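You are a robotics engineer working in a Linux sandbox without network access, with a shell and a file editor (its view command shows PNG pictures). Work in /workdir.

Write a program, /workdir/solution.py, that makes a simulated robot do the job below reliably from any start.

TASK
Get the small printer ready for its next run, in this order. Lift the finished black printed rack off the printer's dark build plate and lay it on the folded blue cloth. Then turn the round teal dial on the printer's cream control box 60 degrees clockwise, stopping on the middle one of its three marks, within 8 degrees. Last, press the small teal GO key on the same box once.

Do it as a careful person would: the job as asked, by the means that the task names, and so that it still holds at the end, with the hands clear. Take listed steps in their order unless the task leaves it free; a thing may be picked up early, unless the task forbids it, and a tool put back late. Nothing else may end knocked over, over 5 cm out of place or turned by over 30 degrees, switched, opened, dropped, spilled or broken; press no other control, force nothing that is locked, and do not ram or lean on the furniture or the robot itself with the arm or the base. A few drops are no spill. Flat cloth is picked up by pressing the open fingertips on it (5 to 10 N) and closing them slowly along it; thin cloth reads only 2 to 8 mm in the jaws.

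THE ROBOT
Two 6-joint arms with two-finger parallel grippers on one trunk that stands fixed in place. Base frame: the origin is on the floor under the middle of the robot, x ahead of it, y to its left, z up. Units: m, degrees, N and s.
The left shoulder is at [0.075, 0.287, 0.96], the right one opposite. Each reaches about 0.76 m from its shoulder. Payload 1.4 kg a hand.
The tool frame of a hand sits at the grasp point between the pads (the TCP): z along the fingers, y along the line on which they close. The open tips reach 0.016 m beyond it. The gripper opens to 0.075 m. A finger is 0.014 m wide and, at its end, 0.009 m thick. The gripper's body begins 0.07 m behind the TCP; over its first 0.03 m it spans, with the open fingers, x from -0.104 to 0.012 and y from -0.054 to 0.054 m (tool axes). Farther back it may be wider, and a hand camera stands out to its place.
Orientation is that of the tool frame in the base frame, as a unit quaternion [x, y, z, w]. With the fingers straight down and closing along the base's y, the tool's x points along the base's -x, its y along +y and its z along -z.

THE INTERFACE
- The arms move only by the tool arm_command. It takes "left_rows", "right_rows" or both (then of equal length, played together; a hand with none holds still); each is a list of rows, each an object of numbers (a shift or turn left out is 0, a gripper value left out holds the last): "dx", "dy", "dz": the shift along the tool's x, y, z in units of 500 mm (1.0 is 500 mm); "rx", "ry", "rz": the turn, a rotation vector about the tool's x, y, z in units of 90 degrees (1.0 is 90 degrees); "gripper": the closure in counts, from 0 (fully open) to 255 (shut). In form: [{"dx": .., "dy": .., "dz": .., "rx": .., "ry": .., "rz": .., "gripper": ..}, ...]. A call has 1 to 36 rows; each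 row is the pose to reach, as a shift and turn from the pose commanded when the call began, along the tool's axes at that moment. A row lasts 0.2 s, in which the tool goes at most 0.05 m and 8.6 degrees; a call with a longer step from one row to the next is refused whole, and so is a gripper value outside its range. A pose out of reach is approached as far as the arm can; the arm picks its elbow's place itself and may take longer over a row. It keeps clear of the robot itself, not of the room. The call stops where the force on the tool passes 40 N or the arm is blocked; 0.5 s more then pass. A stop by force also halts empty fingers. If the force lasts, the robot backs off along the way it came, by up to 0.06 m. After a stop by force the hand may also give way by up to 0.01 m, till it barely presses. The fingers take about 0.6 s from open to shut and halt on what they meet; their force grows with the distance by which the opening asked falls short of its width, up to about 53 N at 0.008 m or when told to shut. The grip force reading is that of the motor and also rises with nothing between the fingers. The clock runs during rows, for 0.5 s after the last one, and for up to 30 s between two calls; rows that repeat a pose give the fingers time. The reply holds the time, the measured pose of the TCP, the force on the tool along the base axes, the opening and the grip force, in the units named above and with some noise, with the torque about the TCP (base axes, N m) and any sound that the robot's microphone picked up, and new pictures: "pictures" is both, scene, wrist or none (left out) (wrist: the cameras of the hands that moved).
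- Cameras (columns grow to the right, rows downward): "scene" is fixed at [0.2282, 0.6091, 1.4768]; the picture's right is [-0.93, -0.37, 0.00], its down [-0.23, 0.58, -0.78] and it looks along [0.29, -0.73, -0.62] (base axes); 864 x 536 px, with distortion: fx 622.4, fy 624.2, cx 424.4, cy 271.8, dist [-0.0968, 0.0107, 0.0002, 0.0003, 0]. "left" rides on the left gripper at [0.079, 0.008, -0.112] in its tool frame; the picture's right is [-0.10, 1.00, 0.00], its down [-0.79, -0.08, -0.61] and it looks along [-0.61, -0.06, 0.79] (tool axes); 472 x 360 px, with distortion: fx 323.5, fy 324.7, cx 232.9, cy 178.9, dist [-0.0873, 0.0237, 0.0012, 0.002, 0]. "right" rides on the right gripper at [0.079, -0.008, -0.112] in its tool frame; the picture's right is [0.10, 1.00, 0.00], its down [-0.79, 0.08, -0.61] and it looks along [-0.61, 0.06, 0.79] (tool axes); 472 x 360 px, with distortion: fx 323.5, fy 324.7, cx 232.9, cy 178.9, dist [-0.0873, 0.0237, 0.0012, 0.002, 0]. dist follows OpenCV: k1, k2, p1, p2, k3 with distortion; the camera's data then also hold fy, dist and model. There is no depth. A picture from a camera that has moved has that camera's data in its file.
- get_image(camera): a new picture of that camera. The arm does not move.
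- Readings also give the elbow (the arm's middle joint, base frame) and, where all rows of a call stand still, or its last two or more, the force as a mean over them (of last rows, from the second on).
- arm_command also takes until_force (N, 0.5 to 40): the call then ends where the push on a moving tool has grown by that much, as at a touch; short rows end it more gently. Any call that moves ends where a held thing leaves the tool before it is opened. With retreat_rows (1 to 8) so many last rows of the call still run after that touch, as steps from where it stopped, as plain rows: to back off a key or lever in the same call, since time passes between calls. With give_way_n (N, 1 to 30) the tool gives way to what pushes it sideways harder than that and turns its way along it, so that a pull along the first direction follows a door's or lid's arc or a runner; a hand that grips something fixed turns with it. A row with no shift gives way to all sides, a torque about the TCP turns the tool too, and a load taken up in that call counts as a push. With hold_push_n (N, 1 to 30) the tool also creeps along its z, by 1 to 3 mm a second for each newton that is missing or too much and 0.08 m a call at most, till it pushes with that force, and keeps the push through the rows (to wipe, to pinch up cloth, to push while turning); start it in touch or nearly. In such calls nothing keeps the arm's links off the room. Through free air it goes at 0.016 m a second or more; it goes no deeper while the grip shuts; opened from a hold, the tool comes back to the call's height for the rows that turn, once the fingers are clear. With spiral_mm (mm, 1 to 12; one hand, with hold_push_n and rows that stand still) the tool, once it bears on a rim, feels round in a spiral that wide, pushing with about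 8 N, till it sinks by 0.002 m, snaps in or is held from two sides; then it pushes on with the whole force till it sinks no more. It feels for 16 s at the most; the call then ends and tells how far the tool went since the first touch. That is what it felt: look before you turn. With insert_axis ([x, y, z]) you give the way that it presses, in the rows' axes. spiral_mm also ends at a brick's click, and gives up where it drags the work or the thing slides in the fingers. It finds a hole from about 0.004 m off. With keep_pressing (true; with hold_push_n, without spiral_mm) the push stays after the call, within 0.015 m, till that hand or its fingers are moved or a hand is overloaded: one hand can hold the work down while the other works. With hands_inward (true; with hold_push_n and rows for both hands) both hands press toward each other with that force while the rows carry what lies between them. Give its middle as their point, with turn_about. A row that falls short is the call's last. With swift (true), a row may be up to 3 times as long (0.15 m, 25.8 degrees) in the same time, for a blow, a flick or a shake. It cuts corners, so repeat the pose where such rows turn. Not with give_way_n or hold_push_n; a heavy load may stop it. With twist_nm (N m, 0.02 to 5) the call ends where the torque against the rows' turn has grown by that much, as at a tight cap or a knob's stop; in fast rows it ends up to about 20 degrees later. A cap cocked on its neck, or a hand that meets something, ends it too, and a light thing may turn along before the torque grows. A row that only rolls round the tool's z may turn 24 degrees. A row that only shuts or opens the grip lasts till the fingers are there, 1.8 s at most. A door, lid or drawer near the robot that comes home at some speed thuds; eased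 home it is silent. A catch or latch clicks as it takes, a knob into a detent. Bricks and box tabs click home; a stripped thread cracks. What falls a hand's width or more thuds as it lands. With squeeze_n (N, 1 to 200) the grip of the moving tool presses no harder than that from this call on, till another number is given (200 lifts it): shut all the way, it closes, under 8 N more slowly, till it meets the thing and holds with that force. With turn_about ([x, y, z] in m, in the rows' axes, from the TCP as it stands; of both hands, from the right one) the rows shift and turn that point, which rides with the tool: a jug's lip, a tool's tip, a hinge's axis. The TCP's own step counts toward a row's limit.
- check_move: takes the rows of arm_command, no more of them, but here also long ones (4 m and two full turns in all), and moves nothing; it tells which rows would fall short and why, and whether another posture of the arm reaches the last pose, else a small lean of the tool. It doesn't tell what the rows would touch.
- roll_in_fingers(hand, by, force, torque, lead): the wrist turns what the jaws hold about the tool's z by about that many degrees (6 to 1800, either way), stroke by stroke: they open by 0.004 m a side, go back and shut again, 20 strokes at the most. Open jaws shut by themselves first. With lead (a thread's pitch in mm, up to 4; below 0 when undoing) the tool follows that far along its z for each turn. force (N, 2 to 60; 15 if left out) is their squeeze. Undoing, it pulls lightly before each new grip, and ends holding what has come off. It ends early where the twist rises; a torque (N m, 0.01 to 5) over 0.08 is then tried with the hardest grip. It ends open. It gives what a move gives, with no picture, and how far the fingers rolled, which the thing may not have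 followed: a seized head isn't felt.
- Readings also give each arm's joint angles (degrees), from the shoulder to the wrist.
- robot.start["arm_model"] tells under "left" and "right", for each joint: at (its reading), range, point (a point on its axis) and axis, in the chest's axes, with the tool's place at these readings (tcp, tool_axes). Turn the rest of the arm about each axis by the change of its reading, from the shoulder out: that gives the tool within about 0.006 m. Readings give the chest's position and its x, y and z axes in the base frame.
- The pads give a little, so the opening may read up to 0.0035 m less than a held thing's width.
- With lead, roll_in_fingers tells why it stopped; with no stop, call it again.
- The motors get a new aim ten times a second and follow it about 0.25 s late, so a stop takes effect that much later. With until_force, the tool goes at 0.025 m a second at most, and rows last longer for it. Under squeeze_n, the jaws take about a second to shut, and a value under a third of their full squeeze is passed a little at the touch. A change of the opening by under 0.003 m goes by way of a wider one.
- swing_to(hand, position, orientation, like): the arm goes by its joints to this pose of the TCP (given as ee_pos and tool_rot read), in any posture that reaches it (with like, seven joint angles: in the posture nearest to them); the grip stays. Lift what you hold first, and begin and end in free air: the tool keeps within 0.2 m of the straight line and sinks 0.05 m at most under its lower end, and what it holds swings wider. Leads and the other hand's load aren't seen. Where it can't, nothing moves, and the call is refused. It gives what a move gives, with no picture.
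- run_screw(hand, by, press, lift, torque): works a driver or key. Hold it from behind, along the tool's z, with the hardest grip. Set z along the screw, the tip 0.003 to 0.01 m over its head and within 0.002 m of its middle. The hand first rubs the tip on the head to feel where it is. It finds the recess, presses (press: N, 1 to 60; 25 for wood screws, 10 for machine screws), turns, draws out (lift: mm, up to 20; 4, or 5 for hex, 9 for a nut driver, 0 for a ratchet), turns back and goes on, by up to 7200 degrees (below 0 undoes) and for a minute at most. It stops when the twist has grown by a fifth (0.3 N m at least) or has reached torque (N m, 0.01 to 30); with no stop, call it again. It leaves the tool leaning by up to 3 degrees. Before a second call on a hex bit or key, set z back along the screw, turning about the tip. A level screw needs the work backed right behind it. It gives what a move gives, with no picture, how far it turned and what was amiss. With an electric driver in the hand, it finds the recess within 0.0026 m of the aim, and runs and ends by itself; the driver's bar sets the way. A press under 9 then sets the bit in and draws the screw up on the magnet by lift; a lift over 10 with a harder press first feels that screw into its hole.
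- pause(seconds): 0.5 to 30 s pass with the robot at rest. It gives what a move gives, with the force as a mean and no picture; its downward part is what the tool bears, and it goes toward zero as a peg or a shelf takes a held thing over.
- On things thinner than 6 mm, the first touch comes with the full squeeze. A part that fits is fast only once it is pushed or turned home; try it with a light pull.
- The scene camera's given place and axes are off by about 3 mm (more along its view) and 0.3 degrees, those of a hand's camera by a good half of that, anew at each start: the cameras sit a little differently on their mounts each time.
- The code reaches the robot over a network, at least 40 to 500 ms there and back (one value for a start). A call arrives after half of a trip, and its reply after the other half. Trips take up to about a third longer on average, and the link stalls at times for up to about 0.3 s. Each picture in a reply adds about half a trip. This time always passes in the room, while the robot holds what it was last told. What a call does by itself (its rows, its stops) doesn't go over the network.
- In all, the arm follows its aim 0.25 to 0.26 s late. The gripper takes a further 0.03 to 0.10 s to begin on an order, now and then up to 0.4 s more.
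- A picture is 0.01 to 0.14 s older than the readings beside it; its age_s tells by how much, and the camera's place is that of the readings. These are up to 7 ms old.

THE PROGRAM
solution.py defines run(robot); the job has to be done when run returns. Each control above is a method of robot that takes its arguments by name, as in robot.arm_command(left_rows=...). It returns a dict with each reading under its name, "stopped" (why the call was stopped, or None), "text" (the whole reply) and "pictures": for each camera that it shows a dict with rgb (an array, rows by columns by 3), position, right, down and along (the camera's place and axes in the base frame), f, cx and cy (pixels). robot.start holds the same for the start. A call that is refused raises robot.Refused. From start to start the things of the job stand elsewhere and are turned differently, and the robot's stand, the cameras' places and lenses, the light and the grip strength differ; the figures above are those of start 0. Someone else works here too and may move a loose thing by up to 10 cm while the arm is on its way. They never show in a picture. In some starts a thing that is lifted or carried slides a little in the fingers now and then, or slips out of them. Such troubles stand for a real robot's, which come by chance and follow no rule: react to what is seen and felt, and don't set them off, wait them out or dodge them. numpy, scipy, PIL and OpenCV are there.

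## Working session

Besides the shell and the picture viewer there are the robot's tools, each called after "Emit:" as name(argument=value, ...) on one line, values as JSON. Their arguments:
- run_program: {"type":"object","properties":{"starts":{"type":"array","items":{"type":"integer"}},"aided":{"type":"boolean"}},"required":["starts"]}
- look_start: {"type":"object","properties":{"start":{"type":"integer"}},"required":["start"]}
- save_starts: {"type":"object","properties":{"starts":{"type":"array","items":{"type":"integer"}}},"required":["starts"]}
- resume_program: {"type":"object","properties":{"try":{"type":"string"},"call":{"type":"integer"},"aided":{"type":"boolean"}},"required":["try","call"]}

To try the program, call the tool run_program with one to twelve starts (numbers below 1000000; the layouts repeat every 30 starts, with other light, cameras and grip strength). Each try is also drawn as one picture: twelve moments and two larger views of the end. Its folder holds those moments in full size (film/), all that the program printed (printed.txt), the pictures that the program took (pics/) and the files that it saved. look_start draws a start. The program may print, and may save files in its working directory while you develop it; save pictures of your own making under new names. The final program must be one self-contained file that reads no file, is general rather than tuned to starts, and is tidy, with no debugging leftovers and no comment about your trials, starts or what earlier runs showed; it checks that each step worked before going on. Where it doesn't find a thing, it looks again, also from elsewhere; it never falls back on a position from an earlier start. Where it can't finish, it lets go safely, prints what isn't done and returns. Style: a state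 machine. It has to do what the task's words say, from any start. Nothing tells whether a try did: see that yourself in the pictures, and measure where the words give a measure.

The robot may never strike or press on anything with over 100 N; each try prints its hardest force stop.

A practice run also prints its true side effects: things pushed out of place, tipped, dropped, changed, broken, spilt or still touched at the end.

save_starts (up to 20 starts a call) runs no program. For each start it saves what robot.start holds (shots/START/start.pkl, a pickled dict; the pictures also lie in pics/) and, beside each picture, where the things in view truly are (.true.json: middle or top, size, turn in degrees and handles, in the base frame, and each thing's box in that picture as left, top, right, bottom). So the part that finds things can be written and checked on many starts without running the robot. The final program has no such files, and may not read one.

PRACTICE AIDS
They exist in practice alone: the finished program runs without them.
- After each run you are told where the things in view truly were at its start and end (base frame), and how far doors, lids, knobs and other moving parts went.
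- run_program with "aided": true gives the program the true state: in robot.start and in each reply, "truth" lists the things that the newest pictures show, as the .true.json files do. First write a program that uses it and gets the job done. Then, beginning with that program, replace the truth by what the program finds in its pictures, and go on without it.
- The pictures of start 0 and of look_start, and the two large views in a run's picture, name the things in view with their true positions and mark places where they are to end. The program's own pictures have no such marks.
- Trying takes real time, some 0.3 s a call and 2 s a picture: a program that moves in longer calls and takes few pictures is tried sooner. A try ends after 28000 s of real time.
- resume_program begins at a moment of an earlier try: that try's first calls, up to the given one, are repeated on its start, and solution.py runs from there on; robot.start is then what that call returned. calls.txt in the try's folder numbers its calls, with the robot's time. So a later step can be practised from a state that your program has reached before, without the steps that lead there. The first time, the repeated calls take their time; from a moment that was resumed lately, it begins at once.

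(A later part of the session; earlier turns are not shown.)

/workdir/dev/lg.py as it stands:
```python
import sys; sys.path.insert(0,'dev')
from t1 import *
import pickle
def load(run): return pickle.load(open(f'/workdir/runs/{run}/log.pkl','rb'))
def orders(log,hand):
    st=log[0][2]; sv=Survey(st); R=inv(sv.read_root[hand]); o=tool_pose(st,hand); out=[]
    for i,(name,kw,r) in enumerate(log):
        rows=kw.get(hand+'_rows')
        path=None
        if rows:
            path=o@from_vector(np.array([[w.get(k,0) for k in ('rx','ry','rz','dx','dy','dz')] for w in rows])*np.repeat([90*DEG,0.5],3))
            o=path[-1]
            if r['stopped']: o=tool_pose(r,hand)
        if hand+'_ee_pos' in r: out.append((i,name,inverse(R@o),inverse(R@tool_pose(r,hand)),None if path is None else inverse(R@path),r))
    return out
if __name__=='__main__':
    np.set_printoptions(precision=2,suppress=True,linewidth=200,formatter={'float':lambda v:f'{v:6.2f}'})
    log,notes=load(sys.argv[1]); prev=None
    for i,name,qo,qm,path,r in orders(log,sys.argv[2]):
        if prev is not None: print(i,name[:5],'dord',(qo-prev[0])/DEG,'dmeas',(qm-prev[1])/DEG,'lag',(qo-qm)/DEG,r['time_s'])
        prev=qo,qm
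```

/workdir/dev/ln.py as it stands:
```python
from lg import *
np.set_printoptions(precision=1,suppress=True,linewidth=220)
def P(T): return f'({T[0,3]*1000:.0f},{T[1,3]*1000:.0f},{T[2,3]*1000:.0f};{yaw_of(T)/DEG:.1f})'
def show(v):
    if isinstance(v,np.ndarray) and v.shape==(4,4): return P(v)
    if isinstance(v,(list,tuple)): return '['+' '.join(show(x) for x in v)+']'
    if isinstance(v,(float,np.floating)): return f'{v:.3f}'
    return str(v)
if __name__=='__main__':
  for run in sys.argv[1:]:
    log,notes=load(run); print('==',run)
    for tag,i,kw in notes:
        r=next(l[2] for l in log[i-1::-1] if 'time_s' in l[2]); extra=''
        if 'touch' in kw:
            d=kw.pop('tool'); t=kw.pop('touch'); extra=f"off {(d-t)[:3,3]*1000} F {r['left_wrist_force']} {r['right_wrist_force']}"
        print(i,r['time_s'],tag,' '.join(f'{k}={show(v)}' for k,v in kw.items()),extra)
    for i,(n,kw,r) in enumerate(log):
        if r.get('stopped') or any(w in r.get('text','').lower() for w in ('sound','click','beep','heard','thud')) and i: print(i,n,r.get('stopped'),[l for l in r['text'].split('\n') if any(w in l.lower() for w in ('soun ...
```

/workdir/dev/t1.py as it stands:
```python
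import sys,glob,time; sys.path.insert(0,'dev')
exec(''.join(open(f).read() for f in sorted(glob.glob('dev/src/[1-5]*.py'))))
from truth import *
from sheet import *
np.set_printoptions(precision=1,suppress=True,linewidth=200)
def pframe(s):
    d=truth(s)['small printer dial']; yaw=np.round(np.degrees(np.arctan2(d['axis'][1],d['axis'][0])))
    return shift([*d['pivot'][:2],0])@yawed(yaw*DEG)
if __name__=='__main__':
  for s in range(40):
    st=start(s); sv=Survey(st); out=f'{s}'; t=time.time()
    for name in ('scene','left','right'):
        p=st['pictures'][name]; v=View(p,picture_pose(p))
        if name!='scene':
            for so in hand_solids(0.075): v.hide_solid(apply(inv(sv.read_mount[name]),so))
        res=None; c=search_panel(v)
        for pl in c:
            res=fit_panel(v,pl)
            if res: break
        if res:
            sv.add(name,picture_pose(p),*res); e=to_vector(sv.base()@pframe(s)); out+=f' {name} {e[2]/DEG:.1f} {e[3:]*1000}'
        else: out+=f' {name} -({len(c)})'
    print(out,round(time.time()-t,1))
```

```bash
cd /workdir; cat dev/src/60_arm.py
```

```text
# ---------------------------------------------------------------- moving

class Arm:
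    """One arm: where it is, where it has room, and its motions. Poses are true ones, in the printer's frame."""
    ROW_SHIFT, ROW_TURN = 0.04, 7 * DEG
    MOST_TRIM = np.r_[[4 * DEG] * 3, 0.018, 0.018, 0.022]
    CLOSE = np.r_[[1.2 * DEG] * 3, 0.0012, 0.0012, 0.003]
    BEARING = 0.014         # an order this far below the tool is more than the joints' friction explains

    def __init__(self, cell, hand):
        self.cell, self.hand = cell, hand
        self.order = tool_pose(cell.reply, hand)    # the commanded pose, as the motors would read it
        self.trim = np.zeros(6)                     # what the order adds to the aim, as the soft joints lag
        self.load = None                            # the held rack, in the tool's frame
        self.caution = 0.0                          # more room to be kept at a touch, since the hand met something

    # Where it is.

    def joints(self, reply=None):
        reading = tool_pose(reply or self.cell.reply, self.hand)
        return inverse(inv(self.cell.survey.read_root[self.hand]) @ reading) + self.cell.survey.arm(self.hand)[1]

    def tool(self):
        return self.cell.survey.tool(self.hand, tool_pose(self.cell.reply, self.hand))

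    def opening(self, reply=None):
        return (reply or self.cell.reply)[self.hand + "_opening"]

    def balls(self, reply=None):
        return arm_balls(self.cell.survey.arm(self.hand)[0], self.joints(reply), self.opening(reply))

    # Where it has room.

    def solve(self, tools):
        """Joint values for these tool poses, and how far each is from the joints' limits."""
        root, offsets, _ = self.cell.survey.arm(self.hand)
        q = inverse(inv(root) @ tools)
        return q, np.where(q[..., 2] > 0, joint_room(q - offsets), -1)

    def place_of(self, q):
        return self.cell.survey.arm(self.hand)[0] @ forward(q)

    def clearance(self, q, opening=None, touching=False):
        """Distance of the arm and its load from the room and from the other arm.

        At a touch, the fingertips, the rack and the other arm do not count.
        """
        opening = self.opening() if opening is None else opening
        centres, radii = arm_balls(self.cell.survey.arm(self.hand)[0], q, opening)
        if touching:
            return (box_gaps(centres, self.cell.obstacles(rack=False)) - radii)[..., FINGERTIP_BALLS:].min(-1)
        if self.load is not None:
            centres = np.concatenate([centres, apply(self.place_of(q) @ self.load, RACK_BALLS)], -2)
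            radii = np.r_[radii, np.full(len(RACK_BALLS), RACK_HEIGHT / 2)]
        gaps = box_gaps(centres, self.cell.obstacles())
        for centre, radius in zip(*self.cell.partner(self).balls()):
            gaps = np.minimum(gaps, np.linalg.norm(centres - centre, axis=-1) - radius - 0.02)
        return (gaps - radii).min(-1)

    def _route(self, start, goal, vias, joints_of, room):
        """Joint values along a free way of up to three straight legs, or None.

        The legs are straight in some coordinates that joints_of turns into joint values. Close to its
        ends, the way needs no more room than there is at them.
        """
        ends = joints_of(np.array([start, goal]))
        end_gaps = self.clearance(ends)

        def passable(starts, stops):
            q = joints_of(np.linspace(starts, stops, 25, axis=-2))
            wanted = (end_gaps - 0.003 + 0.05 * np.linalg.norm(q[..., None, :] - ends, axis=-1)).min(-1)
            inside = joint_room(q) > min(joint_room(ends).min(), 5 * DEG) - DEG
            return (inside & (self.clearance(q) >= np.minimum(wanted, room))).all(-1)

        def way(*corners):
            return joints_of(np.vstack([np.linspace(a, b, 60) for a, b in zip(corners, corners[1:])]))

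        if passable(start, goal):
            return way(start, goal)
        vias = vias[joint_room(joints_of(vias)) > 6 * DEG]
        vias = vias[self.clearance(joints_of(vias)) > room]
        vias = vias[np.argsort(np.linalg.norm(joints_of(vias)[:, None] - ends, axis=-1).sum(1))]
        firsts, lasts = [], []
        for batch in np.array_split(vias, len(vias) // 20 + 1) if len(vias) else []:
            out, back = passable(start, batch), passable(batch, goal)
            if (out & back).any():
                return way(start, batch[out & back][0], goal)
            firsts, lasts = firsts + list(batch[out]), lasts + list(batch[back])
        for first in firsts[:10] if lasts else []:
            free = passable(first, np.array(lasts[:20]))
            if free.any():
                return way(start, first, lasts[free.argmax()], goal)
        return None

    def route(self, goal, room):
        """A free way to these joint values, or None."""
        start, random = self.joints(), np.random.default_rng(0)
        vias = start + (goal - start) * random.random((600, 1))
        vias = vias + random.normal(size=(600, 6)) * random.uniform(5, 45, (600, 1)) * DEG
        return self._route(start, goal, vias, lambda q: q, room)

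    def level_route(self, target, room, passage=None):
        """A free way to a tool pose on which the load stays level and over the desk, or None.

        With a passage, it keeps behind the control box.
        """
        here, random = self.tool() @ self.load, np.random.default_rng(0)
        heading = yawed(yaw_of(here))
        start, goal = to_vector(np.array([here, target @ self.load]) @ inv(heading))
        if passage is None:
            vias = start + (goal - start) * random.random((300, 1))
            vias = (vias + random.normal(size=(300, 6)) * (0, 0, 0.3, 0.04, 0.04, 0.03)) * (0, 0, 1, 1, 1, 1)
        else:
            vias = to_vector(passage @ inv(heading)).reshape(-1, 6)

        def joints_of(v):
            q = self.solve(from_vector(v) @ heading @ inv(self.load))[0]
            if passage is not None:
                (front, right), (_, left) = passage[:, 0, :2, 3]
                q[(v[..., 3] < front - 0.002) & (v[..., 4] > right + 1e-6) & (v[..., 4] < left - 1e-6)] = np.nan
            return q

        return self._route(start, goal, vias[vias[:, 3] > DESK_EDGE_X + 0.07], joints_of, room)

    # Its motions.

    def _order_for(self, tools):
        root, offsets, _ = self.cell.survey.arm(self.hand)
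        local = inv(root) @ tools
        q = inverse(local)
        return self.cell.survey.read_root[self.hand] @ forward(q - offsets) @ inv(forward(q)) @ local

    def _trimmed(self, orders):
        return pose(turn(self.trim[:3])[:3, :3] @ orders[..., :3, :3], orders[..., :3, 3] + self.trim[3:])

    def send(self, orders, grip=None):
        """One call through these commanded poses; a stop raises Trouble."""
        steps = to_vector(inv(self.order) @ orders) / np.repeat([90 * DEG, 0.5], 3)
        rows = [dict(zip(("rx", "ry", "rz", "dx", "dy", "dz"), map(float, step))) for step in steps]
        if grip is not None:
            rows = [dict(row, gripper=grip) for row in rows]
        reply = self.cell.take(self.cell.robot.arm_command(**{self.hand + "_rows": rows}))
        self.order = orders[-1]
        if reply["stopped"]:
            self.order, self.trim = tool_pose(reply, self.hand), np.zeros(6)
            raise Trouble(f"the {self.hand} arm was stopped: {reply['stopped']}")

    def follow(self, tools, pace=1.0):
        """Pass through closely spaced tool poses, starting and stopping softly."""
        orders = self._trimmed(self._order_for(tools))
        lead = to_vector(inv(orders[0]) @ self.order)
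        orders = orders @ from_vector(np.linspace(1, 0, len(orders))[:, None] * lead)
        steps = to_vector(inv(orders[:-1]) @ orders[1:])
        cost = np.maximum(np.linalg.norm(steps[:, :3], axis=1) / self.ROW_TURN,
                          np.linalg.norm(steps[:, 3:], axis=1) / self.ROW_SHIFT)
        spent = np.r_[0, np.cumsum(cost + 1e-9)] / pace
        speeds = np.ones(int(spent[-1]) + 3)
        speeds[[1, -2]], speeds[[0, -1]] = 0.7, 0.3
        marks = np.interp(np.cumsum(speeds) / speeds.sum() * spent[-1], spent, np.arange(len(orders)))
        index = np.minimum(marks.astype(int), len(steps) - 1)
        rows = orders[index] @ from_vector(steps[index] * (marks - index)[:, None])
        for part in np.array_split(rows, len(rows) // 25 + 1):
            self.send(part)

    def travel(self, goal, room=0.035):
        """Go to these joint values by a free way; a load is carried slowly."""
        for wanted in (room, room / 2):
            way = self.route(goal, wanted)
            if way is not None:
                self.trim = np.zeros(6)
                return self.follow(self.place_of(way), 1.0 if self.load is None else 0.5)
        raise Trouble(f"the {self.hand} arm has no free way")

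    def carry(self, target):
        """Bring the load to a tool pose: level and behind the control box, as far as that can be done."""
        for passage in PASSAGES + [None]:
            way = self.level_route(target, 0.025 if passage is None else 0.007, passage)
            if way is not None:
                self.trim = np.zeros(6)
                return self.follow(self.place_of(way), 0.5)
        self.travel(self.solve(target)[0], 0.025)

    def glide(self, target, pace):
        """Go straight to a tool pose."""
        self.follow(between(self.tool(), target, np.linspace(0, 1, 30)), pace)

    def miss(self, target):
        """The turn and the shift, along the base's axes, that still lead to a tool pose."""
        wanted, reading = self._order_for(target), tool_pose(self.cell.reply, self.hand)
        return np.r_[to_vector(wanted @ inv(reading))[:3], wanted[:3, 3] - reading[:3, 3]]

    def bearing(self):
        """How far the order lies below the tool: a measure of how hard it bears on something."""
        return tool_pose(self.cell.reply, self.hand)[2, 3] - self.order[2, 3]

    def settle(self, target):
        """In free air: add to the order until the tool is at the target."""
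        for _ in range(6):
            miss = self.miss(target)
            if (abs(miss) < self.CLOSE).all():
                break
            self.trim = np.clip(self.trim + miss, -self.MOST_TRIM, self.MOST_TRIM)
            self.send(between(self.order, self._trimmed(self._order_for(target)), np.array([0.5, 1])))

    def line_up(self, target):
        self.glide(target, pace=0.3)
        self.settle(target)

    def land(self, target):
        """Sink to the target or onto what is in the way, bearing on it lightly. Returns the height that is left."""
        self.glide(above(target, 0.003), pace=0.2)
        for _ in range(5):
            height, bearing = -self.miss(target)[5], self.bearing()
            if height < 0.001 or bearing > self.BEARING:
                break
            step = min(height + 0.002, self.BEARING + 0.003 - bearing)
            self.trim[5] -= step
            self.send(above(self.order, -step * np.array([0.5, 1])))
        return -self.miss(target)[5]

    def drag(self, way):
        """Move sideways while bearing on something; what friction holds back is made up in a second stroke."""
        target = shift(way) @ self.tool()
        for _ in range(2):
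            self.send(shift(np.outer(np.linspace(0.2, 1, 5), self.miss(target)[3:] * (1, 1, 0))) @ self.order)

    def relax(self):
        """Stop bearing on what is held or touched, so that the hand does not spring when it lets go."""
        self.trim = np.zeros(6)
        self.send(between(self.order, tool_pose(self.cell.reply, self.hand), np.array([0.5, 1])))

    def grip(self, opening):
        self.send(np.array([self.order] * 2), round(255 * (1 - opening / FULL_OPENING)))


class Cell:
    """The robot, its newest readings and what is known of the room."""

    def __init__(self, robot):
        self.robot, self.reply = robot, robot.start
        self.survey = Survey(robot.start)
        self.arms = {hand: Arm(self, hand) for hand in HANDS}
        self.rack = self.cloth = None       # their poses, while they are known to lie somewhere
        self.clicks = 0                     # heard so far

    def take(self, reply):
        self.reply = reply
        self.clicks += str(reply.get("heard")).count("click")
        return reply

    def wait(self):
        self.take(self.robot.pause(seconds=0.5))

    def partner(self, arm):
        return next(other for other in self.arms.values() if other is not arm)

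    def obstacles(self, rack=True):
        base = self.survey.base()
        boxes = [(base, low, high) for low, high in TRUNK] + (FURNITURE if self.survey.sightings else UNSEEN_ROOM)
        if self.cloth is not None:
            boxes.append(cloth_box(self.cloth))
        if rack and self.rack is not None:
            boxes.append((self.rack, RACK_BOX.min(0), RACK_BOX.max(0)))
        return boxes

    def shoot(self, *cameras):
        """New pictures with the arms at rest, each as (camera, picture, readings)."""
        self.wait()
        return [(name, self.robot.get_image(camera=name)["pictures"][name], self.reply) for name in cameras]

    def view(self, shot):
        name, picture, reply = shot
        view = View(picture, self.survey.camera(name, picture_pose(picture)))
        for hand, arm in self.arms.items():
            if hand == name:
                for solid in hand_solids(arm.opening(reply)):
                    view.hide_solid(apply(inv(self.survey.arm(hand)[2]), solid))
            else:
                centres, radii = arm.balls(reply)
                view.hide_balls(centres, radii + 0.008)
        return view

    def sight_panel(self, shot):
        """Take the panel in a picture into the survey. Returns the view, placed by the panel, or None."""
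        view = self.view(shot)
        for place in aim_at_panel(view) + [view.place] if self.survey.sightings else search_panel(view):
            fit = fit_panel(view, place)
            if fit:
                self.survey.add(shot[0], picture_pose(shot[1]), *fit)
                view.place = fit[0]
                return view
        return None

    def viewpoints(self, arm, target, near, far, lowest, room):
        """Joint values at which the hand's camera has a clear look at the target, and the camera's bearings from it."""
        random, count = np.random.default_rng(len(self.survey.sightings)), 6000
        down = np.arcsin(random.uniform(np.sin(lowest), 1, count))
        axes = yawed(random.uniform(0, 2 * np.pi, count)) @ turn(np.outer(down + np.pi / 2, Y))
        eyes = target - axes[:, :3, 2] * random.uniform(near, far, (count, 1))
        cameras = shift(eyes) @ axes @ yawed(random.uniform(0, 2 * np.pi, count)) @ turn(-14 * DEG * X)
        q, joints_room = arm.solve(cameras @ inv(self.survey.arm(arm.hand)[2]))
        q, eyes = q[joints_room > 7 * DEG], eyes[joints_room > 7 * DEG]
        sight_lines = eyes[:, None] + (target - eyes[:, None]) * np.linspace(0, 0.8, 9)[:, None]
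        hidden = box_gaps(sight_lines, FURNITURE).min(1, initial=1) < 0.015 if self.survey.sightings else False
        good = (arm.clearance(q) > room) & ~np.asarray(hidden)
        return q[good], unit(eyes[good] - target)
```

```bash
cd /workdir; cat dev/src/80_job.py
```

```text
# ---------------------------------------------------------------- the job

class Job:
    """The state machine: each state does one step, checks it and returns the state that follows."""
    STEPS = ("lay the rack on the cloth", "turn the dial to its middle mark", "press GO")
    MOST_VISITS = 10            # of any one state
    PANEL_SIGHTINGS = 4         # with a hand's camera, before that hand touches anything
    ON_CLOTH = 0.035            # how far the rack may end from the middle of the cloth

    def __init__(self, robot):
        self.cell = Cell(robot)
        self.arm = self.cell.arms["right"]      # the arm at work; the other one is parked
        self.steps_done = 0
        self.rack_hint = ON_PLATE               # where to look for the rack first
        self.dropped_at = None                  # about where the rack got loose, until it is set down again
        self.doubted = None                     # a pose of the rack that a check has called into question
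        self.taken_at = None                    # the tool's pose when it took the rack
        self.before_go = None                   # clicks heard and the display's text before the first stroke on GO

    def run(self):
        state, visits = self.find_printer, Counter()
        while state:
            visits[state] += 1
            state = self.attempt(state) if visits[state] <= self.MOST_VISITS else self.give_up()
        undone = self.STEPS[self.steps_done:]
        print("Not done: " + "; ".join(undone) if undone else "The printer is ready.")

    def attempt(self, state):
        try:
            return state()
        except (Trouble, self.cell.robot.Refused) as trouble:
            print(f"{state.__name__}: {trouble}")
            note('trouble', text=str(trouble))
            return self.recover

    def next_step(self):
        if not self.cell.survey.sightings:
            return self.find_printer
        return (self.find_things, self.turn_dial, self.press_go, self.clear_away)[self.steps_done]

    # Looking.

    def look_at(self, targets, earlier, near, far, room=0.04):
        """A hand picture of the first target that can be looked at.

        It is taken from above, or from a place unlike the earlier ones, to which it is added.
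        """
        options = (self.cell.viewpoints(self.arm, target, near, far + farther, lowest * DEG, room)
                   for target in targets for farther, lowest in ((0, 40), (0.15, 25)))
        q, bearings = next((option for option in options if len(option[0])), (None, None))
        if q is None:
            raise Trouble("there is no place to look from")
        places = np.c_[q, 4 * bearings]
        distances = [np.linalg.norm(places - other, axis=1) for other in earlier]
        merit = np.min(distances, 0) if earlier else 8 * bearings[:, 2]
        best = np.argmax(merit - 0.5 * np.linalg.norm(q - self.arm.joints(), axis=1))
        earlier.append(places[best])
        self.arm.travel(q[best])
        return self.cell.shoot(self.arm.hand)[0]

    def panel_views(self, most):
        """Views of the control panel from ever new places."""
        earlier = []
        for _ in range(most):
            view = self.cell.sight_panel(self.look_at([PANEL_MIDDLE], earlier, 0.20, 0.28))
            note('panel', ok=view is not None)
            if view:
                yield view

    def read_panel(self, read, most):
        """What a function reads off the first view of the panel in which it can, or None."""
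        return next((value for value in map(read, self.panel_views(most)) if value is not None), None)

    def locate_cloth(self):
        cell, earlier = self.cell, []
        shots = cell.shoot("scene")
        for y in (0.23, 0.23, 0.33, 0.13, None):
            evidence = cloth_evidence([cell.view(shot) for shot in shots])
            cloth = search_cloth(evidence)
            match = cloth_match(evidence, cloth)
            note('cloth', cloth=cloth, match=match)
            if match > (0.72 if len(shots) < 3 else 0.35):
                cell.cloth = cloth
                return
            if y is not None:
                targets = [cloth[:3, 3]] * int(match > 0.15) + [(0, y, DESK_Z), (0, 0.1, DESK_Z)]
                shots.append(self.look_at(targets, earlier, 0.28, 0.38))
        raise Trouble("the cloth is not to be seen")

    def likeliest_rack(self, views, guesses=()):
        """The rack's pose by these pictures, and how well it fits them."""
        cloth, dropped = self.cell.cloth, self.dropped_at is not None
        fits = [refine_rack(views, rack) for rack in [*guesses, *search_rack(views, shift(PLATE_Z * Z), PLATE)]]
        if dropped or (len(views) > 1 and max(fit for _, fit in fits) < 0.55):
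            racks = search_rack(views, shift(DESK_Z * Z), (DESK_EDGE_X, 0.16, -0.1, 0.5))
            racks += search_rack(views, cloth, (-0.08, 0.08, -0.08, 0.08))
            if dropped and len(views) > 1:
                racks += search_fallen_rack(views, self.dropped_at, SUPPORTS + [cloth_box(cloth)])
            fits += [refine_rack(views, rack) for rack in racks]
        note('racks', fits=sorted(fits, key=lambda fit: -fit[1])[:2])
        return max(fits, key=lambda fit: fit[1] + 0.05 * lies_level(fit[0]))

    def locate_rack(self):
        """Look from several places until the pictures agree on the rack."""
        cell, earlier = self.cell, []
        views = [cell.view(shot) for shot in cell.shoot("scene")]
        rack, fit = self.likeliest_rack(views)
        for place in [self.rack_hint] * 3 + [ON_PLATE, PANEL_MIDDLE, cell.cloth[:3, 3]]:
            before, targets = rack, [rack[:3, 3]] * int(fit > 0.5) + [place, PANEL_MIDDLE]
            views = views[-2:] + [cell.view(self.look_at(targets, earlier, 0.22, 0.32))]
            rack, fit = self.likeliest_rack(views, [before])
            if fit > 0.5 and len(earlier) > 1 and apart(rack, before) < 0.008:
                cell.rack, self.rack_hint = rack, rack[:3, 3]
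                return
        raise Trouble("the rack is not to be seen")

    def rack_has_moved(self):
        rack = self.cell.rack
        if self.doubted is not None and apart(rack, self.doubted) < 0.01:
            return False
        scene, close_up = (self.cell.view(shot) for shot in self.cell.shoot("scene", self.arm.hand))
        seen, fit = max(self.likeliest_rack([scene], [rack]), refine_rack([close_up], rack), key=lambda fit: fit[1])
        note('hover', rack=rack, seen=seen, fit=fit, own=refine_rack([close_up], rack)[1])
        return fit < 0.45 or apart(seen, rack) > 0.015

    def cloth_has_moved(self):
        """Whether the cloth lies elsewhere than thought; if so, its pose is set right."""
        cell = self.cell
        evidence = cloth_evidence([cell.view(shot) for shot in cell.shoot("scene", self.arm.hand)])
        best = search_cloth(evidence)
        here, there = cloth_match(evidence, cell.cloth), cloth_match(evidence, best)
        note('overcloth', here=here, best=best, there=there, opening=self.arm.opening())
        if there < here + 0.08:
            return False
        cell.cloth = best
        return True

    def rack_is_on_cloth(self):
        place = apply(inv(self.cell.cloth), self.cell.rack[:3, 3])
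        return np.hypot(*place[:2]) < self.ON_CLOTH and abs(place[2]) < 0.03

    # Choosing the arm.

    def park(self, arm):
        """Fold an arm up beside the robot."""
        side = 1 if arm.hand == "left" else -1
        q = np.array([[side * azimuth, -15, 95, 70, 0, 0] for azimuth in (45, 30, 60, 15, 75)]) * DEG
        goal = q[np.minimum(arm.clearance(q), 0.06).argmax()]
        if abs(goal - arm.joints()).max() > 10 * DEG:
            arm.travel(goal)

    def work_with(self, arm):
        """Park the other arm and calibrate this one on the panel."""
        self.park(self.cell.partner(arm))
        self.arm = arm
        views = self.panel_views(3 * self.PANEL_SIGHTINGS)
        while self.cell.survey.count(arm.hand) < self.PANEL_SIGHTINGS:
            if next(views, None) is None:
                raise Trouble(f"the {arm.hand} camera does not make out the control panel")

    def ablest(self, plan):
        """The best score of a plan and its arm; the one at work keeps the job unless the other is much better."""
        options = [(plan(arm)[0], arm) for arm in self.cell.arms.values()]
        return max(options, key=lambda option: option[0] + 0.5 * (option[1] is self.arm))

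    def planned(self, plan):
        """Put the ablest arm to work and return its touch."""
        score, arm = self.ablest(plan)
        if score == NO_PLAN:
            raise Trouble("it is out of reach of both arms")
        if arm is self.arm:
            return plan(arm)[1]
        self.work_with(arm)
        return self.planned(plan)

    # Touching.

    def hover(self, touch):
        target = backed_off(touch, HOVER)
        if self.arm.load is None:
            self.arm.travel(self.arm.solve(target)[0])
        else:
            self.arm.carry(target)
        self.arm.settle(target)

    def line_up(self, touch):
        """From the hover down to just above the thing."""
        self.arm.line_up(backed_off(touch, 0.03))

    def rise(self, height=HOVER):
        """Lift the hand; a held rack that reaches in under the gantry is drawn out as well."""
        arm = self.arm
        target = backed_off(arm.tool(), height)
        if arm.load is not None:
            target = shift(min(0.195 - apply(target @ arm.load, RACK_BOX)[:, 0].max(), 0) * X) @ target
        arm.trim = np.zeros(6)
        arm.glide(target, pace=0.3)

    def holding_rack(self):
        return self.arm.load is not None and 0.05 < self.arm.opening() < 0.071

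    def set_down(self, touch):
        """From the hover: lower the rack until it bears, and let it go."""
        arm = self.arm
        self.line_up(touch)
        arm.land(above(touch, -0.003))
        note('down', height=-arm.miss(touch)[5], opening=arm.opening())
        if not self.holding_rack():
            raise Trouble("the rack has slipped out")
        arm.grip(FULL_OPENING)
        self.cell.rack, arm.load = touch @ arm.load, None
        self.rack_hint, self.dropped_at = self.cell.rack[:3, 3], None
        self.rise()

    def put_back(self):
        """Return a held rack to where it was taken."""
        if self.holding_rack():
            self.hover(self.taken_at)
            self.set_down(self.taken_at)

    def lower_rack(self):
        """Lower a held rack onto whatever is under it."""
        arm = self.arm
        while self.holding_rack() and arm.bearing() < 2 * arm.BEARING:
            arm.send(above(arm.order, np.array([-0.005, -0.01])))

    def let_go(self):
        """Open the hand and lift it clear."""
        arm = self.arm
        if arm.load is not None:
            self.dropped_at, arm.load = arm.tool() @ arm.load, None
            self.rack_hint = self.dropped_at[:3, 3] * (1, 1, 0) + PANEL[:3, 3]
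        if arm.opening() > 0.01:
            arm.grip(min(arm.opening() + 0.02, FULL_OPENING))
        if arm.clearance(arm.joints()) < 0.025:
            self.rise()
        arm.grip(FULL_OPENING)

    def stroke_key(self, touch):
        """Bear on the key in small steps until it clicks: a quick or a hard stroke makes it bounce."""
        cell, arm = self.cell, self.arm
        clicks = cell.clicks
        arm.grip(0)
        self.hover(touch)
        self.line_up(touch)
        arm.line_up(above(touch, 0.008))
        while cell.clicks == clicks and arm.bearing() < 0.03 and arm.miss(touch)[5] < 0.008:
            arm.send(above(arm.order, np.array([-0.003, -0.006])))
        note('press', bearing=arm.bearing(), tool=arm.tool(), touch=touch)
        self.rise()
        arm.grip(FULL_OPENING)

    # The states.

    def find_printer(self):
        cell = self.cell
        if cell.sight_panel(cell.shoot("scene")[0]):
            return self.find_things
        for arm in cell.arms.values():
            self.park(cell.partner(arm))
            self.arm, earlier = arm, []
            for y in (0, 0.12, -0.12, 0.25, -0.25):
                shot = self.look_at([(0.53, y, 0.8)], earlier, 0.3, 0.42, room=0.02)
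                if cell.sight_panel(shot) or cell.sight_panel(cell.shoot("scene")[0]):
                    return self.find_things
        raise Trouble("the control panel is not to be seen")

    def find_things(self):
        cell = self.cell
        self.work_with(self.arm)
        self.locate_cloth()
        self.locate_rack()
        if self.rack_is_on_cloth() and self.dropped_at is None:
            return self.check_rack
        rack = upright(cell.rack)
        options = [(*self.ablest(lambda arm: plan_pick(arm, rack, cell.cloth)), self.pick_rack)]
        if options[0][0] < 0:
            options.append((*self.ablest(lambda arm: plan_drawing(arm, rack, cell.cloth)), self.draw_rack))
        note('options', scores=[option[0] for option in options])
        score, arm, state = max(options, key=lambda option: option[0])
        if score == NO_PLAN:
            raise Trouble("the rack is out of reach of both arms")
        if arm is not self.arm:
            self.work_with(arm)
            return self.find_things
        return state

    def draw_rack(self):
        """Draw a rack that leaves the fingers no room to a freer place, and look at it anew."""
        cell, arm = self.cell, self.arm
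        _, touch, way = plan_drawing(arm, upright(cell.rack), cell.cloth)
        arm.grip(0)
        self.hover(touch)
        self.line_up(touch)
        height = arm.land(above(touch, -0.012))
        note('press', height=height, bearing=arm.bearing(), tool=arm.tool(), touch=touch)
        if not 0.002 < height < 0.025:
            raise Trouble("the fingertips did not come down on the rack")
        arm.drag(way)
        note('drawn', way=way * 1000, bearing=arm.bearing(), tool=arm.tool(), touch=shift(way) @ touch)
        self.dropped_at = shift(way) @ cell.rack
        self.rack_hint = self.dropped_at[:3, 3]
        self.rise()
        arm.grip(FULL_OPENING)
        return self.find_things

    def pick_rack(self):
        cell, arm = self.cell, self.arm
        rack = upright(cell.rack)
        touch = rack @ plan_pick(arm, rack, cell.cloth)[1]
        arm.grip(FULL_OPENING)
        self.hover(touch)
        self.line_up(touch)
        if self.rack_has_moved():
            self.doubted = cell.rack
            raise Trouble("the rack is no longer where it was")
        height = arm.land(above(touch, 0.002))
        note('down', height=height)
        arm.caution = arm.caution + 0.004 if height > 0.009 else 0.0
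        if arm.caution:
            raise Trouble("the fingers did not get down beside the rack")
        arm.grip(0)
        note('shut', opening=arm.opening(), tool=arm.tool(), touch=touch, grip=inv(rack) @ touch)
        self.taken_at = arm.tool()
        arm.load, cell.rack = inv(straightened(inv(rack) @ self.taken_at)), None
        if not self.holding_rack():
            raise Trouble("the fingers did not close on the rack")
        self.rise()
        return self.lay_rack

    def lay_rack(self):
        arm = self.arm
        if not self.holding_rack():
            raise Trouble("the rack has slipped out")
        scores, racks = plan_laying(arm, inv(arm.load)[None], self.cell.cloth)
        if scores[0] == NO_PLAN:
            self.put_back()
            raise Trouble("the cloth is out of reach with this grip")
        touch = racks[0] @ inv(arm.load)
        self.hover(touch)
        if self.cloth_has_moved():
            return self.lay_rack
        self.set_down(touch)
        return self.check_rack

    def check_rack(self):
        cell = self.cell
        views = [cell.view(self.look_at([cell.rack[:3, 3]], [], 0.25, 0.35)), cell.view(cell.shoot("scene")[0])]
        cell.cloth = search_cloth(cloth_evidence(views))
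        options = [cell.rack, cell.rack @ UPTURN, *search_rack(views, cell.cloth, (-0.05, 0.05, -0.05, 0.05))]
        rack, fit = max((refine_rack(views, rack) for rack in options), key=lambda fit: fit[1])
        note('laid', fit=fit, rack=rack, cloth=cell.cloth)
        if fit > 0.5:
            cell.rack = rack
        if fit <= 0.5 or not self.rack_is_on_cloth():
            raise Trouble("the rack does not lie on the middle of the cloth")
        self.steps_done = 1
        return self.turn_dial

    def turn_dial(self):
        angle = self.read_panel(pointer_angle, 6)
        note('pointer', angle=angle)
        if angle is None:
            raise Trouble("the dial's pointer is not to be seen")
        stroke = DIAL_MIDDLE_MARK - angle
        if abs(stroke) < 3 * DEG:
            self.steps_done = 2
            return self.press_go
        touch = self.planned(lambda arm: plan_dial(arm, stroke))
        arm = self.arm
        arm.grip(DIAL_OPENING)
        self.hover(touch)
        self.line_up(touch)
        height = arm.land(touch)
        note('down', height=height)
        if height > 0.004:
            raise Trouble("the fingers did not get down beside the dial")
        arm.grip(0)
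        note('shut', opening=arm.opening(), tool=arm.tool(), touch=touch)
        if abs(arm.opening() - 2 * DIAL_RADIUS) > 0.006:
            raise Trouble("the fingers did not close on the dial")
        arm.follow(on_dial(touch, np.linspace(0, stroke, 40)), pace=0.5)
        arm.relax()
        arm.grip(2 * DIAL_RADIUS + 0.01)
        self.rise()
        arm.grip(FULL_OPENING)
        return self.turn_dial

    def press_go(self):
        """Stroke the key unless its click or a new text on the display shows that it has been pressed."""
        cell = self.cell
        touch = self.planned(plan_key)
        if self.before_go is None:
            self.before_go = cell.clicks, self.read_panel(display_text, 3)
        else:
            clicks, text = self.before_go
            now = self.read_panel(display_text, 3)
            changed = text is not None and now is not None and text @ now < 0.65
            note('display', same=None if text is None or now is None else text @ now, clicks=cell.clicks - clicks)
            if changed or cell.clicks > clicks:
                self.steps_done = 3
                return self.clear_away
        self.stroke_key(touch)
        return self.press_go

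    def clear_away(self):
        self.park(self.arm)

    def recover(self):
        """Get the hand free and take up the open step again."""
        self.cell.wait()
        if not self.holding_rack():
            self.let_go()
            return self.next_step()
        if self.arm.clearance(self.arm.joints()) < 0.015:
            self.rise(0.03)
        return self.lay_rack

    def give_up(self):
        """Set down what is held and take the hand away; each part is tried even if the one before fails."""
        for part in (self.put_back, self.lower_rack, self.let_go, self.clear_away):
            self.attempt(part)


def run(robot):
    Job(robot).run()
```

```bash
cd /workdir; python dev/ln.py 038_start10 | cut -c1-260 | tail -60; ls runs/038_start10 runs/038_start10/pics | head -80
```

```text
144 533.4 cloth cloth=(-2,188,780;45.0) match=0.488 
147 540.5 cloth cloth=(-4,192,780;36.0) match=0.876 
149 543.0 racks fits=[[(-15,-264,850;90.0) 0.303] [(54,-98,850;8.6) 0.227]] 
152 550.9 racks fits=[[(87,32,837;-26.7) 0.310] [(-15,-264,850;90.0) 0.303]] 
156 574.2 racks fits=[[(-15,-264,850;90.0) 0.303] [(-15,-264,850;90.0) 0.303]] 
159 592.2 racks fits=[[(98,97,811;-1.1) 0.311] [(90,74,792;-1.0) 0.308]] 
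162 611.4 racks fits=[[(-21,-200,850;89.9) 0.508] [(92,80,780;-1.0) 0.381]] 
165 629.3 racks fits=[[(86,80,780;-0.6) 0.586] [(104,75,776;-6.6) 0.570]] 
168 651.3 racks fits=[[(38,136,760;-136.9) 0.288] [(151,-330,850;-178.4) 0.279]] 
168 651.3 trouble text=the rack is not to be seen 
173 670.7 cloth cloth=(-2,190,780;45.0) match=0.577 
176 677.6 cloth cloth=(-4,192,780;39.0) match=0.884 
178 680.0 racks fits=[[(-15,-264,850;90.0) 0.303] [(54,-98,850;8.3) 0.228]] 
181 687.2 racks fits=[[(78,39,825;-18.9) 0.322] [(-15,-264,850;90.3) 0.303]] 
185 709.5 racks fits=[[(-15,-264,850;90.3) 0.303] [(-15,-264,850;90.0) 0.303]] 
188 727.8 racks fits=[[(86,98,804;-1.8) 0.328] [(99,77,794;-1.7) 0.265]] 
191 748.0 racks fits=[[(-21,-201,850;90.0) 0.495] [(101,79,783;-1.5) 0.412]] 
194 770.1 racks fits=[[(92,88,789;-0.9) 0.527] [(-21,-201,850;90.0) 0.469]] 
198 795.5 racks fits=[[(76,51,809;18.9) 0.751] [(59,58,798;27.8) 0.599]] 
198 795.5 trouble text=the rack is not to be seen 
203 817.5 cloth cloth=(-6,184,780;45.0) match=0.176 
206 823.5 cloth cloth=(-4,192,780;36.0) match=0.863 
208 825.9 racks fits=[[(-15,-264,850;90.1) 0.304] [(54,-98,850;8.3) 0.230]] 
211 832.5 racks fits=[[(81,36,830;-22.3) 0.319] [(-15,-264,850;90.1) 0.304]] 
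215 854.9 racks fits=[[(-15,-264,850;90.1) 0.304] [(-15,-264,850;90.1) 0.304]] 
218 877.7 racks fits=[[(91,74,796;-0.9) 0.272] [(42,131,780;-136.0) 0.262]] 
221 901.0 racks fits=[[(202,-327,850;175.6) 0.328] [(60,75,798;-0.5) 0.326]] 
224 927.3 racks fits=[[(79,63,785;12.2) 0.362] [(84,47,771;-0.4) 0.343]] 
227 951.4 racks fits=[[(91,58,766;8.3) 1.185] [(80,61,796;14.8) 0.570]] 
227 951.4 trouble text=the rack is not to be seen 
232 973.7 cloth cloth=(-2,190,780;45.0) match=0.544 
235 979.5 cloth cloth=(-4,192,780;36.0) match=0.874 
237 982.0 racks fits=[[(-15,-264,850;90.2) 0.301] [(-108,35,760;-89.6) 0.230]] 
240 989.9 racks fits=[[(-15,-264,850;90.2) 0.301] [(-15,-264,850;90.1) 0.301]] 
244 1015.4 racks fits=[[(-15,-264,850;90.2) 0.301] [(-15,-264,850;90.1) 0.301]] 
247 1040.7 racks fits=[[(40,130,760;-136.4) 0.240] [(-11,83,780;-1.0) 0.227]] 
250 1066.3 racks fits=[[(71,76,788;-1.0) 0.339] [(95,77,803;-1.0) 0.307]] 
253 1091.5 racks fits=[[(87,52,765;5.8) 0.352] [(98,59,780;11.5) 0.246]] 
256 1114.7 racks fits=[[(76,53,781;10.3) 1.192] [(79,52,786;5.4) 1.086]] 
256 1114.7 trouble text=the rack is not to be seen 
261 1137.7 cloth cloth=(-2,188,780;45.0) match=0.544 
264 1143.4 cloth cloth=(-4,192,780;36.0) match=0.882 
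266 1145.9 racks fits=[[(-15,-264,850;90.0) 0.298] [(-15,-185,850;90.0) 0.264]] 
269 1152.5 racks fits=[[(-15,-264,850;90.0) 0.298] [(-15,-264,850;90.0) 0.298]] 
273 1175.1 racks fits=[[(-15,-264,850;90.0) 0.298] [(-15,-264,850;90.0) 0.298]] 
276 1198.5 racks fits=[[(87,70,794;-1.1) 0.380] [(45,134,760;-136.1) 0.278]] 
279 1219.8 racks fits=[[(66,57,778;-1.3) 0.416] [(87,70,794;-1.0) 0.371]] 
282 1242.0 racks fits=[[(75,63,763;-0.7) 0.410] [(-69,161,780;125.4) 0.320]] 
286 1265.7 racks fits=[[(88,62,750;4.2) 0.857] [(111,79,778;1.3) 0.775]] 
286 1265.7 trouble text=the rack is not to be seen 
291 1284.6 cloth cloth=(-2,188,780;45.0) match=0.438 
294 1290.9 cloth cloth=(-4,190,780;39.0) match=0.868 
296 1293.3 racks fits=[[(-15,-264,850;90.0) 0.305] [(-20,142,780;-50.7) 0.300]] 
299 1301.2 racks fits=[[(-15,-264,850;90.0) 0.305] [(-15,-264,850;90.0) 0.305]] 
303 1325.9 racks fits=[[(-15,-264,850;90.0) 0.305] [(-15,-264,850;90.0) 0.305]] 
306 1345.7 racks fits=[[(91,73,796;-1.1) 0.323] [(91,73,796;-1.1) 0.322]] 
309 1367.5 racks fits=[[(-21,-199,850;89.9) 0.496] [(91,73,796;-1.4) 0.332]] 
312 1385.6 racks fits=[[(99,87,788;-1.5) 0.528] [(93,88,789;-0.4) 0.516]] 
316 1411.2 racks fits=[[(49,49,808;21.8) 0.564] [(98,62,784;-1.2) 0.523]] 
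316 1411.2 trouble text=the rack is not to be seen 
runs/038_start10:
calls.txt
film
film.png
log.pkl
pics
printed.txt
solution.py

runs/038_start10/pics:
000_left.json
000_left.png
000_right.json
000_right.png
000_scene.json
000_scene.png
002_scene.json
002_scene.png
007_right.json
007_right.png
013_right.json
013_right.png
017_right.json
017_right.png
021_right.json
021_right.png
023_scene.json
023_scene.png
027_right.json
027_right.png
029_scene.json
029_scene.png
033_right.json
033_right.png
039_right.json
039_right.png
052_scene.json
052_scene.png
053_right.json
053_right.png
070_scene.json
070_scene.png
074_right.json
074_right.png
079_right.json
079_right.png
081_scene.json
081_scene.png
085_right.json
085_right.png
090_right.json
090_right.png
094_right.json
094_right.png
108_scene.json
108_scene.png
111_right.json
111_right.png
113_scene.json
113_scene.png
116_right.json
116_right.png
121_right.json
121_right.png
125_right.json
125_right.png
129_right.json
129_right.png
133_right.json
133_right.png
137_right.json
137_right.png
143_scene.json
143_scene.png
146_right.json
146_right.png
148_scene.json
148_scene.png
151_right.json
151_right.png
```

```bash
cd /workdir; cat dev/o4.py; echo ------; cat dev/o8.py; echo -----; cat dev/o9.py; echo -----; cat dev/rec.py; echo ----; cat dev/inj.py
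```

```text
from rp import *
import t1
def draw(v,r):
    im=gam(v.rgb).copy()
    sh=~t1._hidden_by_rack(RACK_EDGES[0],apply(inv(r),v.place[:3,3]))
    for p in v.project(apply(r,RACK_EDGES[0][sh])): cv2.circle(im,tuple(np.int32(p)),0,(255,0,255),-1)
    return im
if __name__=='__main__':
    run=sys.argv[1]; log,notes=load(run); c,S=cell_of(log,notes,upto=20); out=[]
    for tag,i,kw in notes:
        if tag=='racks' and i-1 in S and S[i-1][0]!='scene' and len(out)<6:
            v=c.view(S[i-1]); r=kw['fits'][0][0]; r2,f=refine_rack([v],r); print(i,P(r),'%.2f'%kw['fits'][0][1],'alone',P(r2),'%.2f'%f,'eye',v.place[:3,3]*1000)
            out.append(draw(v,r))
    sheet(out,3,'dev/z.png')
------
from o4 import *
out=[]
for run,idx in (('033_start10',(71,74,85)),('033_start14',(58,74,101)),('033_start30',(68,72,89))):
    log,notes=load(run); c,S=cell_of(log,notes,upto=idx[0])
    for i in idx:
        v=c.view(S[i-1]); ks=[k for t,j,k in notes if j==i and t in('racks','hover')]
        if not ks: print('none',run,i); continue
        kw=ks[-1]; r=kw['rack'] if 'rack' in kw else kw['fits'][0][0]
        out.append(draw(v,r)); print(run,i,S[i-1][0],P(r),'pitch %.0f roll %.0f'%(np.degrees(np.arcsin(r[2,0])),np.degrees(np.arctan2(r[2,1],r[2,2]))))
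sheet(out,3,'dev/z.png')
-----
from o4 import *
base,run=sys.argv[1:3]
log0,notes0=load(base); c,S0=cell_of(log0,notes0,upto=20)
log,notes=load(run); S=dict(shots_of(log)); out=[]
for i in map(int,sys.argv[3:]):
    v=c.view(S[i-1]); kw=[k for t,j,k in notes if j==i and t in('racks','hover')][-1]; r=kw['rack'] if 'rack' in kw else kw['fits'][0][0]
    out.append(draw(v,r)); print(run,i,S[i-1][0],P(r),'pitch %.0f roll %.0f'%(np.degrees(np.arcsin(r[2,0])),np.degrees(np.arctan2(r[2,1],r[2,2]))))
sheet(out,3,'dev/z.png')
-----


# ---- dev recorder
import pickle as _pickle, time as _time, traceback as _tb
_run = run
class _Rec:
    def __init__(s, robot):
        s.robot = robot; s.start = robot.start; s.Refused = robot.Refused; s.log = [("start", {}, robot.start)]
    def __getattr__(s, name):
        def call(**kw):
            r = getattr(s.robot, name)(**kw)
            s.log.append((name, kw, r))
            return r
        return call
NOTES = []
def note(tag, **kw):
    NOTES.append((tag, len(_REC.log), kw))
def run(robot):
    global _REC
    _REC = _Rec(robot)
    try:
        _run(_REC)
    except Exception:
        _tb.print_exc()
        print(_tb.format_exc())
    finally:
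        _pickle.dump((_REC.log, NOTES), open("log.pkl", "wb"))
----


# ---- dev: let go of the rack once on the way, to practise the recovery
_DROPS = [0.02, 0.03, 0.08, 0.05, 0.06, 0.07, 0.04, 0.09, 0.10, 0.085, 0.11, 0.075]
_follow = Arm.follow
_S = dict(done=False)
def _follow2(self, tools, pace=1.0):
    if self.load is not None and not _S['done']:
        ys = (tools @ self.load)[:, 1, 3]
        if ys.max() > _S['y'] and ys[0] < _S['y']:
            _S['done'] = True
            _follow(self, tools[:np.argmax(ys > _S['y'])], pace)
            note('inject', y=_S['y'], rack=self.tool() @ self.load)
            print('inject', _S['y'], np.round((self.tool() @ self.load)[:3, 3] * 1000), round(yaw_of(self.tool() @ self.load) / DEG))
            self.grip(0.070)
            self.cell.wait()
            self.grip(0)
            raise Trouble("injected drop")
    _follow(self, tools, pace)
Arm.follow = _follow2
def run(robot):
    seed = int(abs(robot.start['right_ee_pos'][0]) * 1e4 + abs(robot.start['left_ee_pos'][1]) * 1e4)
    _S['done'] = False
    _S['y'] = _DROPS[seed % len(_DROPS)]
    Job(robot).run()
```

```bash
cd /workdir; ls runs/038_start10/pics/*.png | sed -n 28,50p | tr '\n' ' '; cat dev/sheet.py; cat dev/rp.py; python - <<'E'
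import cv2,numpy as np
fs=['runs/038_start10/pics/%s'%f for f in sorted(__import__('os').listdir('runs/038_start10/pics')) if f.endswith('right.png')]
fs=[f for f in fs if 150<int(f.split('/')[-1][:3])<170]
ims=[cv2.imread(f) for f in fs][:6]
ims=[np.uint8(255*(i/255.)**0.7) for i in ims]
cv2.imwrite('dev/z.png',np.vstack([np.hstack(ims[:3]),np.hstack(ims[3:6])]))
print(fs)
E
```

```text
runs/038_start10/pics/125_right.png runs/038_start10/pics/129_right.png runs/038_start10/pics/133_right.png runs/038_start10/pics/137_right.png runs/038_start10/pics/143_scene.png runs/038_start10/pics/146_right.png runs/038_start10/pics/148_scene.png runs/038_start10/pics/151_right.png runs/038_start10/pics/156_right.png runs/038_start10/pics/159_right.png runs/038_start10/pics/163_right.png runs/038_start10/pics/166_right.png runs/038_start10/pics/170_right.png runs/038_start10/pics/175_scene.png runs/038_start10/pics/178_right.png runs/038_start10/pics/180_scene.png runs/038_start10/pics/183_right.png runs/038_start10/pics/188_right.png runs/038_start10/pics/191_right.png runs/038_start10/pics/195_right.png runs/038_start10/pics/198_right.png runs/038_start10/pics/202_right.png runs/038_start10/pics/207_scene.png import sys,pickle,numpy as np,cv2
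def sheet(ims,cols,out,scale=1):
    ims=[cv2.resize(i,None,fx=scale,fy=scale,interpolation=cv2.INTER_CUBIC) if scale!=1 else i for i in ims]
    H=max(i.shape[0] for i in ims);W=max(i.shape[1] for i in ims)
    rows=(len(ims)+cols-1)//cols; M=np.zeros((rows*H,cols*W,3),np.uint8)
    for k,i in enumerate(ims):
        if i.ndim==2: i=np.dstack([i]*3)
        M[k//cols*H:k//cols*H+i.shape[0],k%cols*W:k%cols*W+i.shape[1]]=i
    cv2.imwrite(out,M[...,::-1])
def pics(run,cams=('left','right')):
    log=pickle.load(open(f'/workdir/runs/{run}/log.pkl','rb'))
    return [(e[0],c,p,e[1]) for e in log for c,p in (e[1].get('pictures') or {}).items() if c in cams]
if __name__=='__main__':
    P=pics(sys.argv[1],sys.argv[2].split(','))
    sheet([p[2]['rgb'] for p in P],int(sys.argv[3]),'/workdir/dev/z.png',float(sys.argv[4]) if len(sys.argv)>4 else 1)
    print([p[0] for p in P])
"""replay helpers: rebuild the cell from a log"""
from ln import *
exec(''.join(open(f).read() for f in sorted(glob.glob('dev/src/[6-7]*.py'))),globals())
class R: pass
def shots_of(log):
    out=[]; last=log[0][2]
    for i,(n,kw,r) in enumerate(log):
        if 'time_s' in r and 'left_ee_pos' in r: last=r
        if n=='get_image': out.append((i,(kw['camera'],r['pictures'][kw['camera']],last)))
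    return out
def cell_of(log,notes,tags=('panel',),upto=10**9):
    r=R(); r.start=log[0][2]; c=Cell(r); c.sight_panel(('scene',r.start['pictures']['scene'],r.start))
    S=dict(shots_of(log))
    for tag,i,kw in notes:
        if tag in tags and i<=upto and i-1 in S: c.sight_panel(S[i-1])
    return c,S
gam=lambda im: np.clip(((im/255.)**0.6)*330,0,255).astype(np.uint8)Traceback (most recent call last):
  File "<stdin>", line 6, in <module>
    return _nx.concatenate(arrs, 0, dtype=dtype, casting=casting)
           ~~~~~~~~~~~~~~~^^^^^^^^^^^^^^^^^^^^^^^^^^^^^^^^^^^^^^^
ValueError: all the input array dimensions except for the concatenation axis must match exactly, but along dimension 1, the array at index 0 has size 1416 and the array at index 1 has size 944
```

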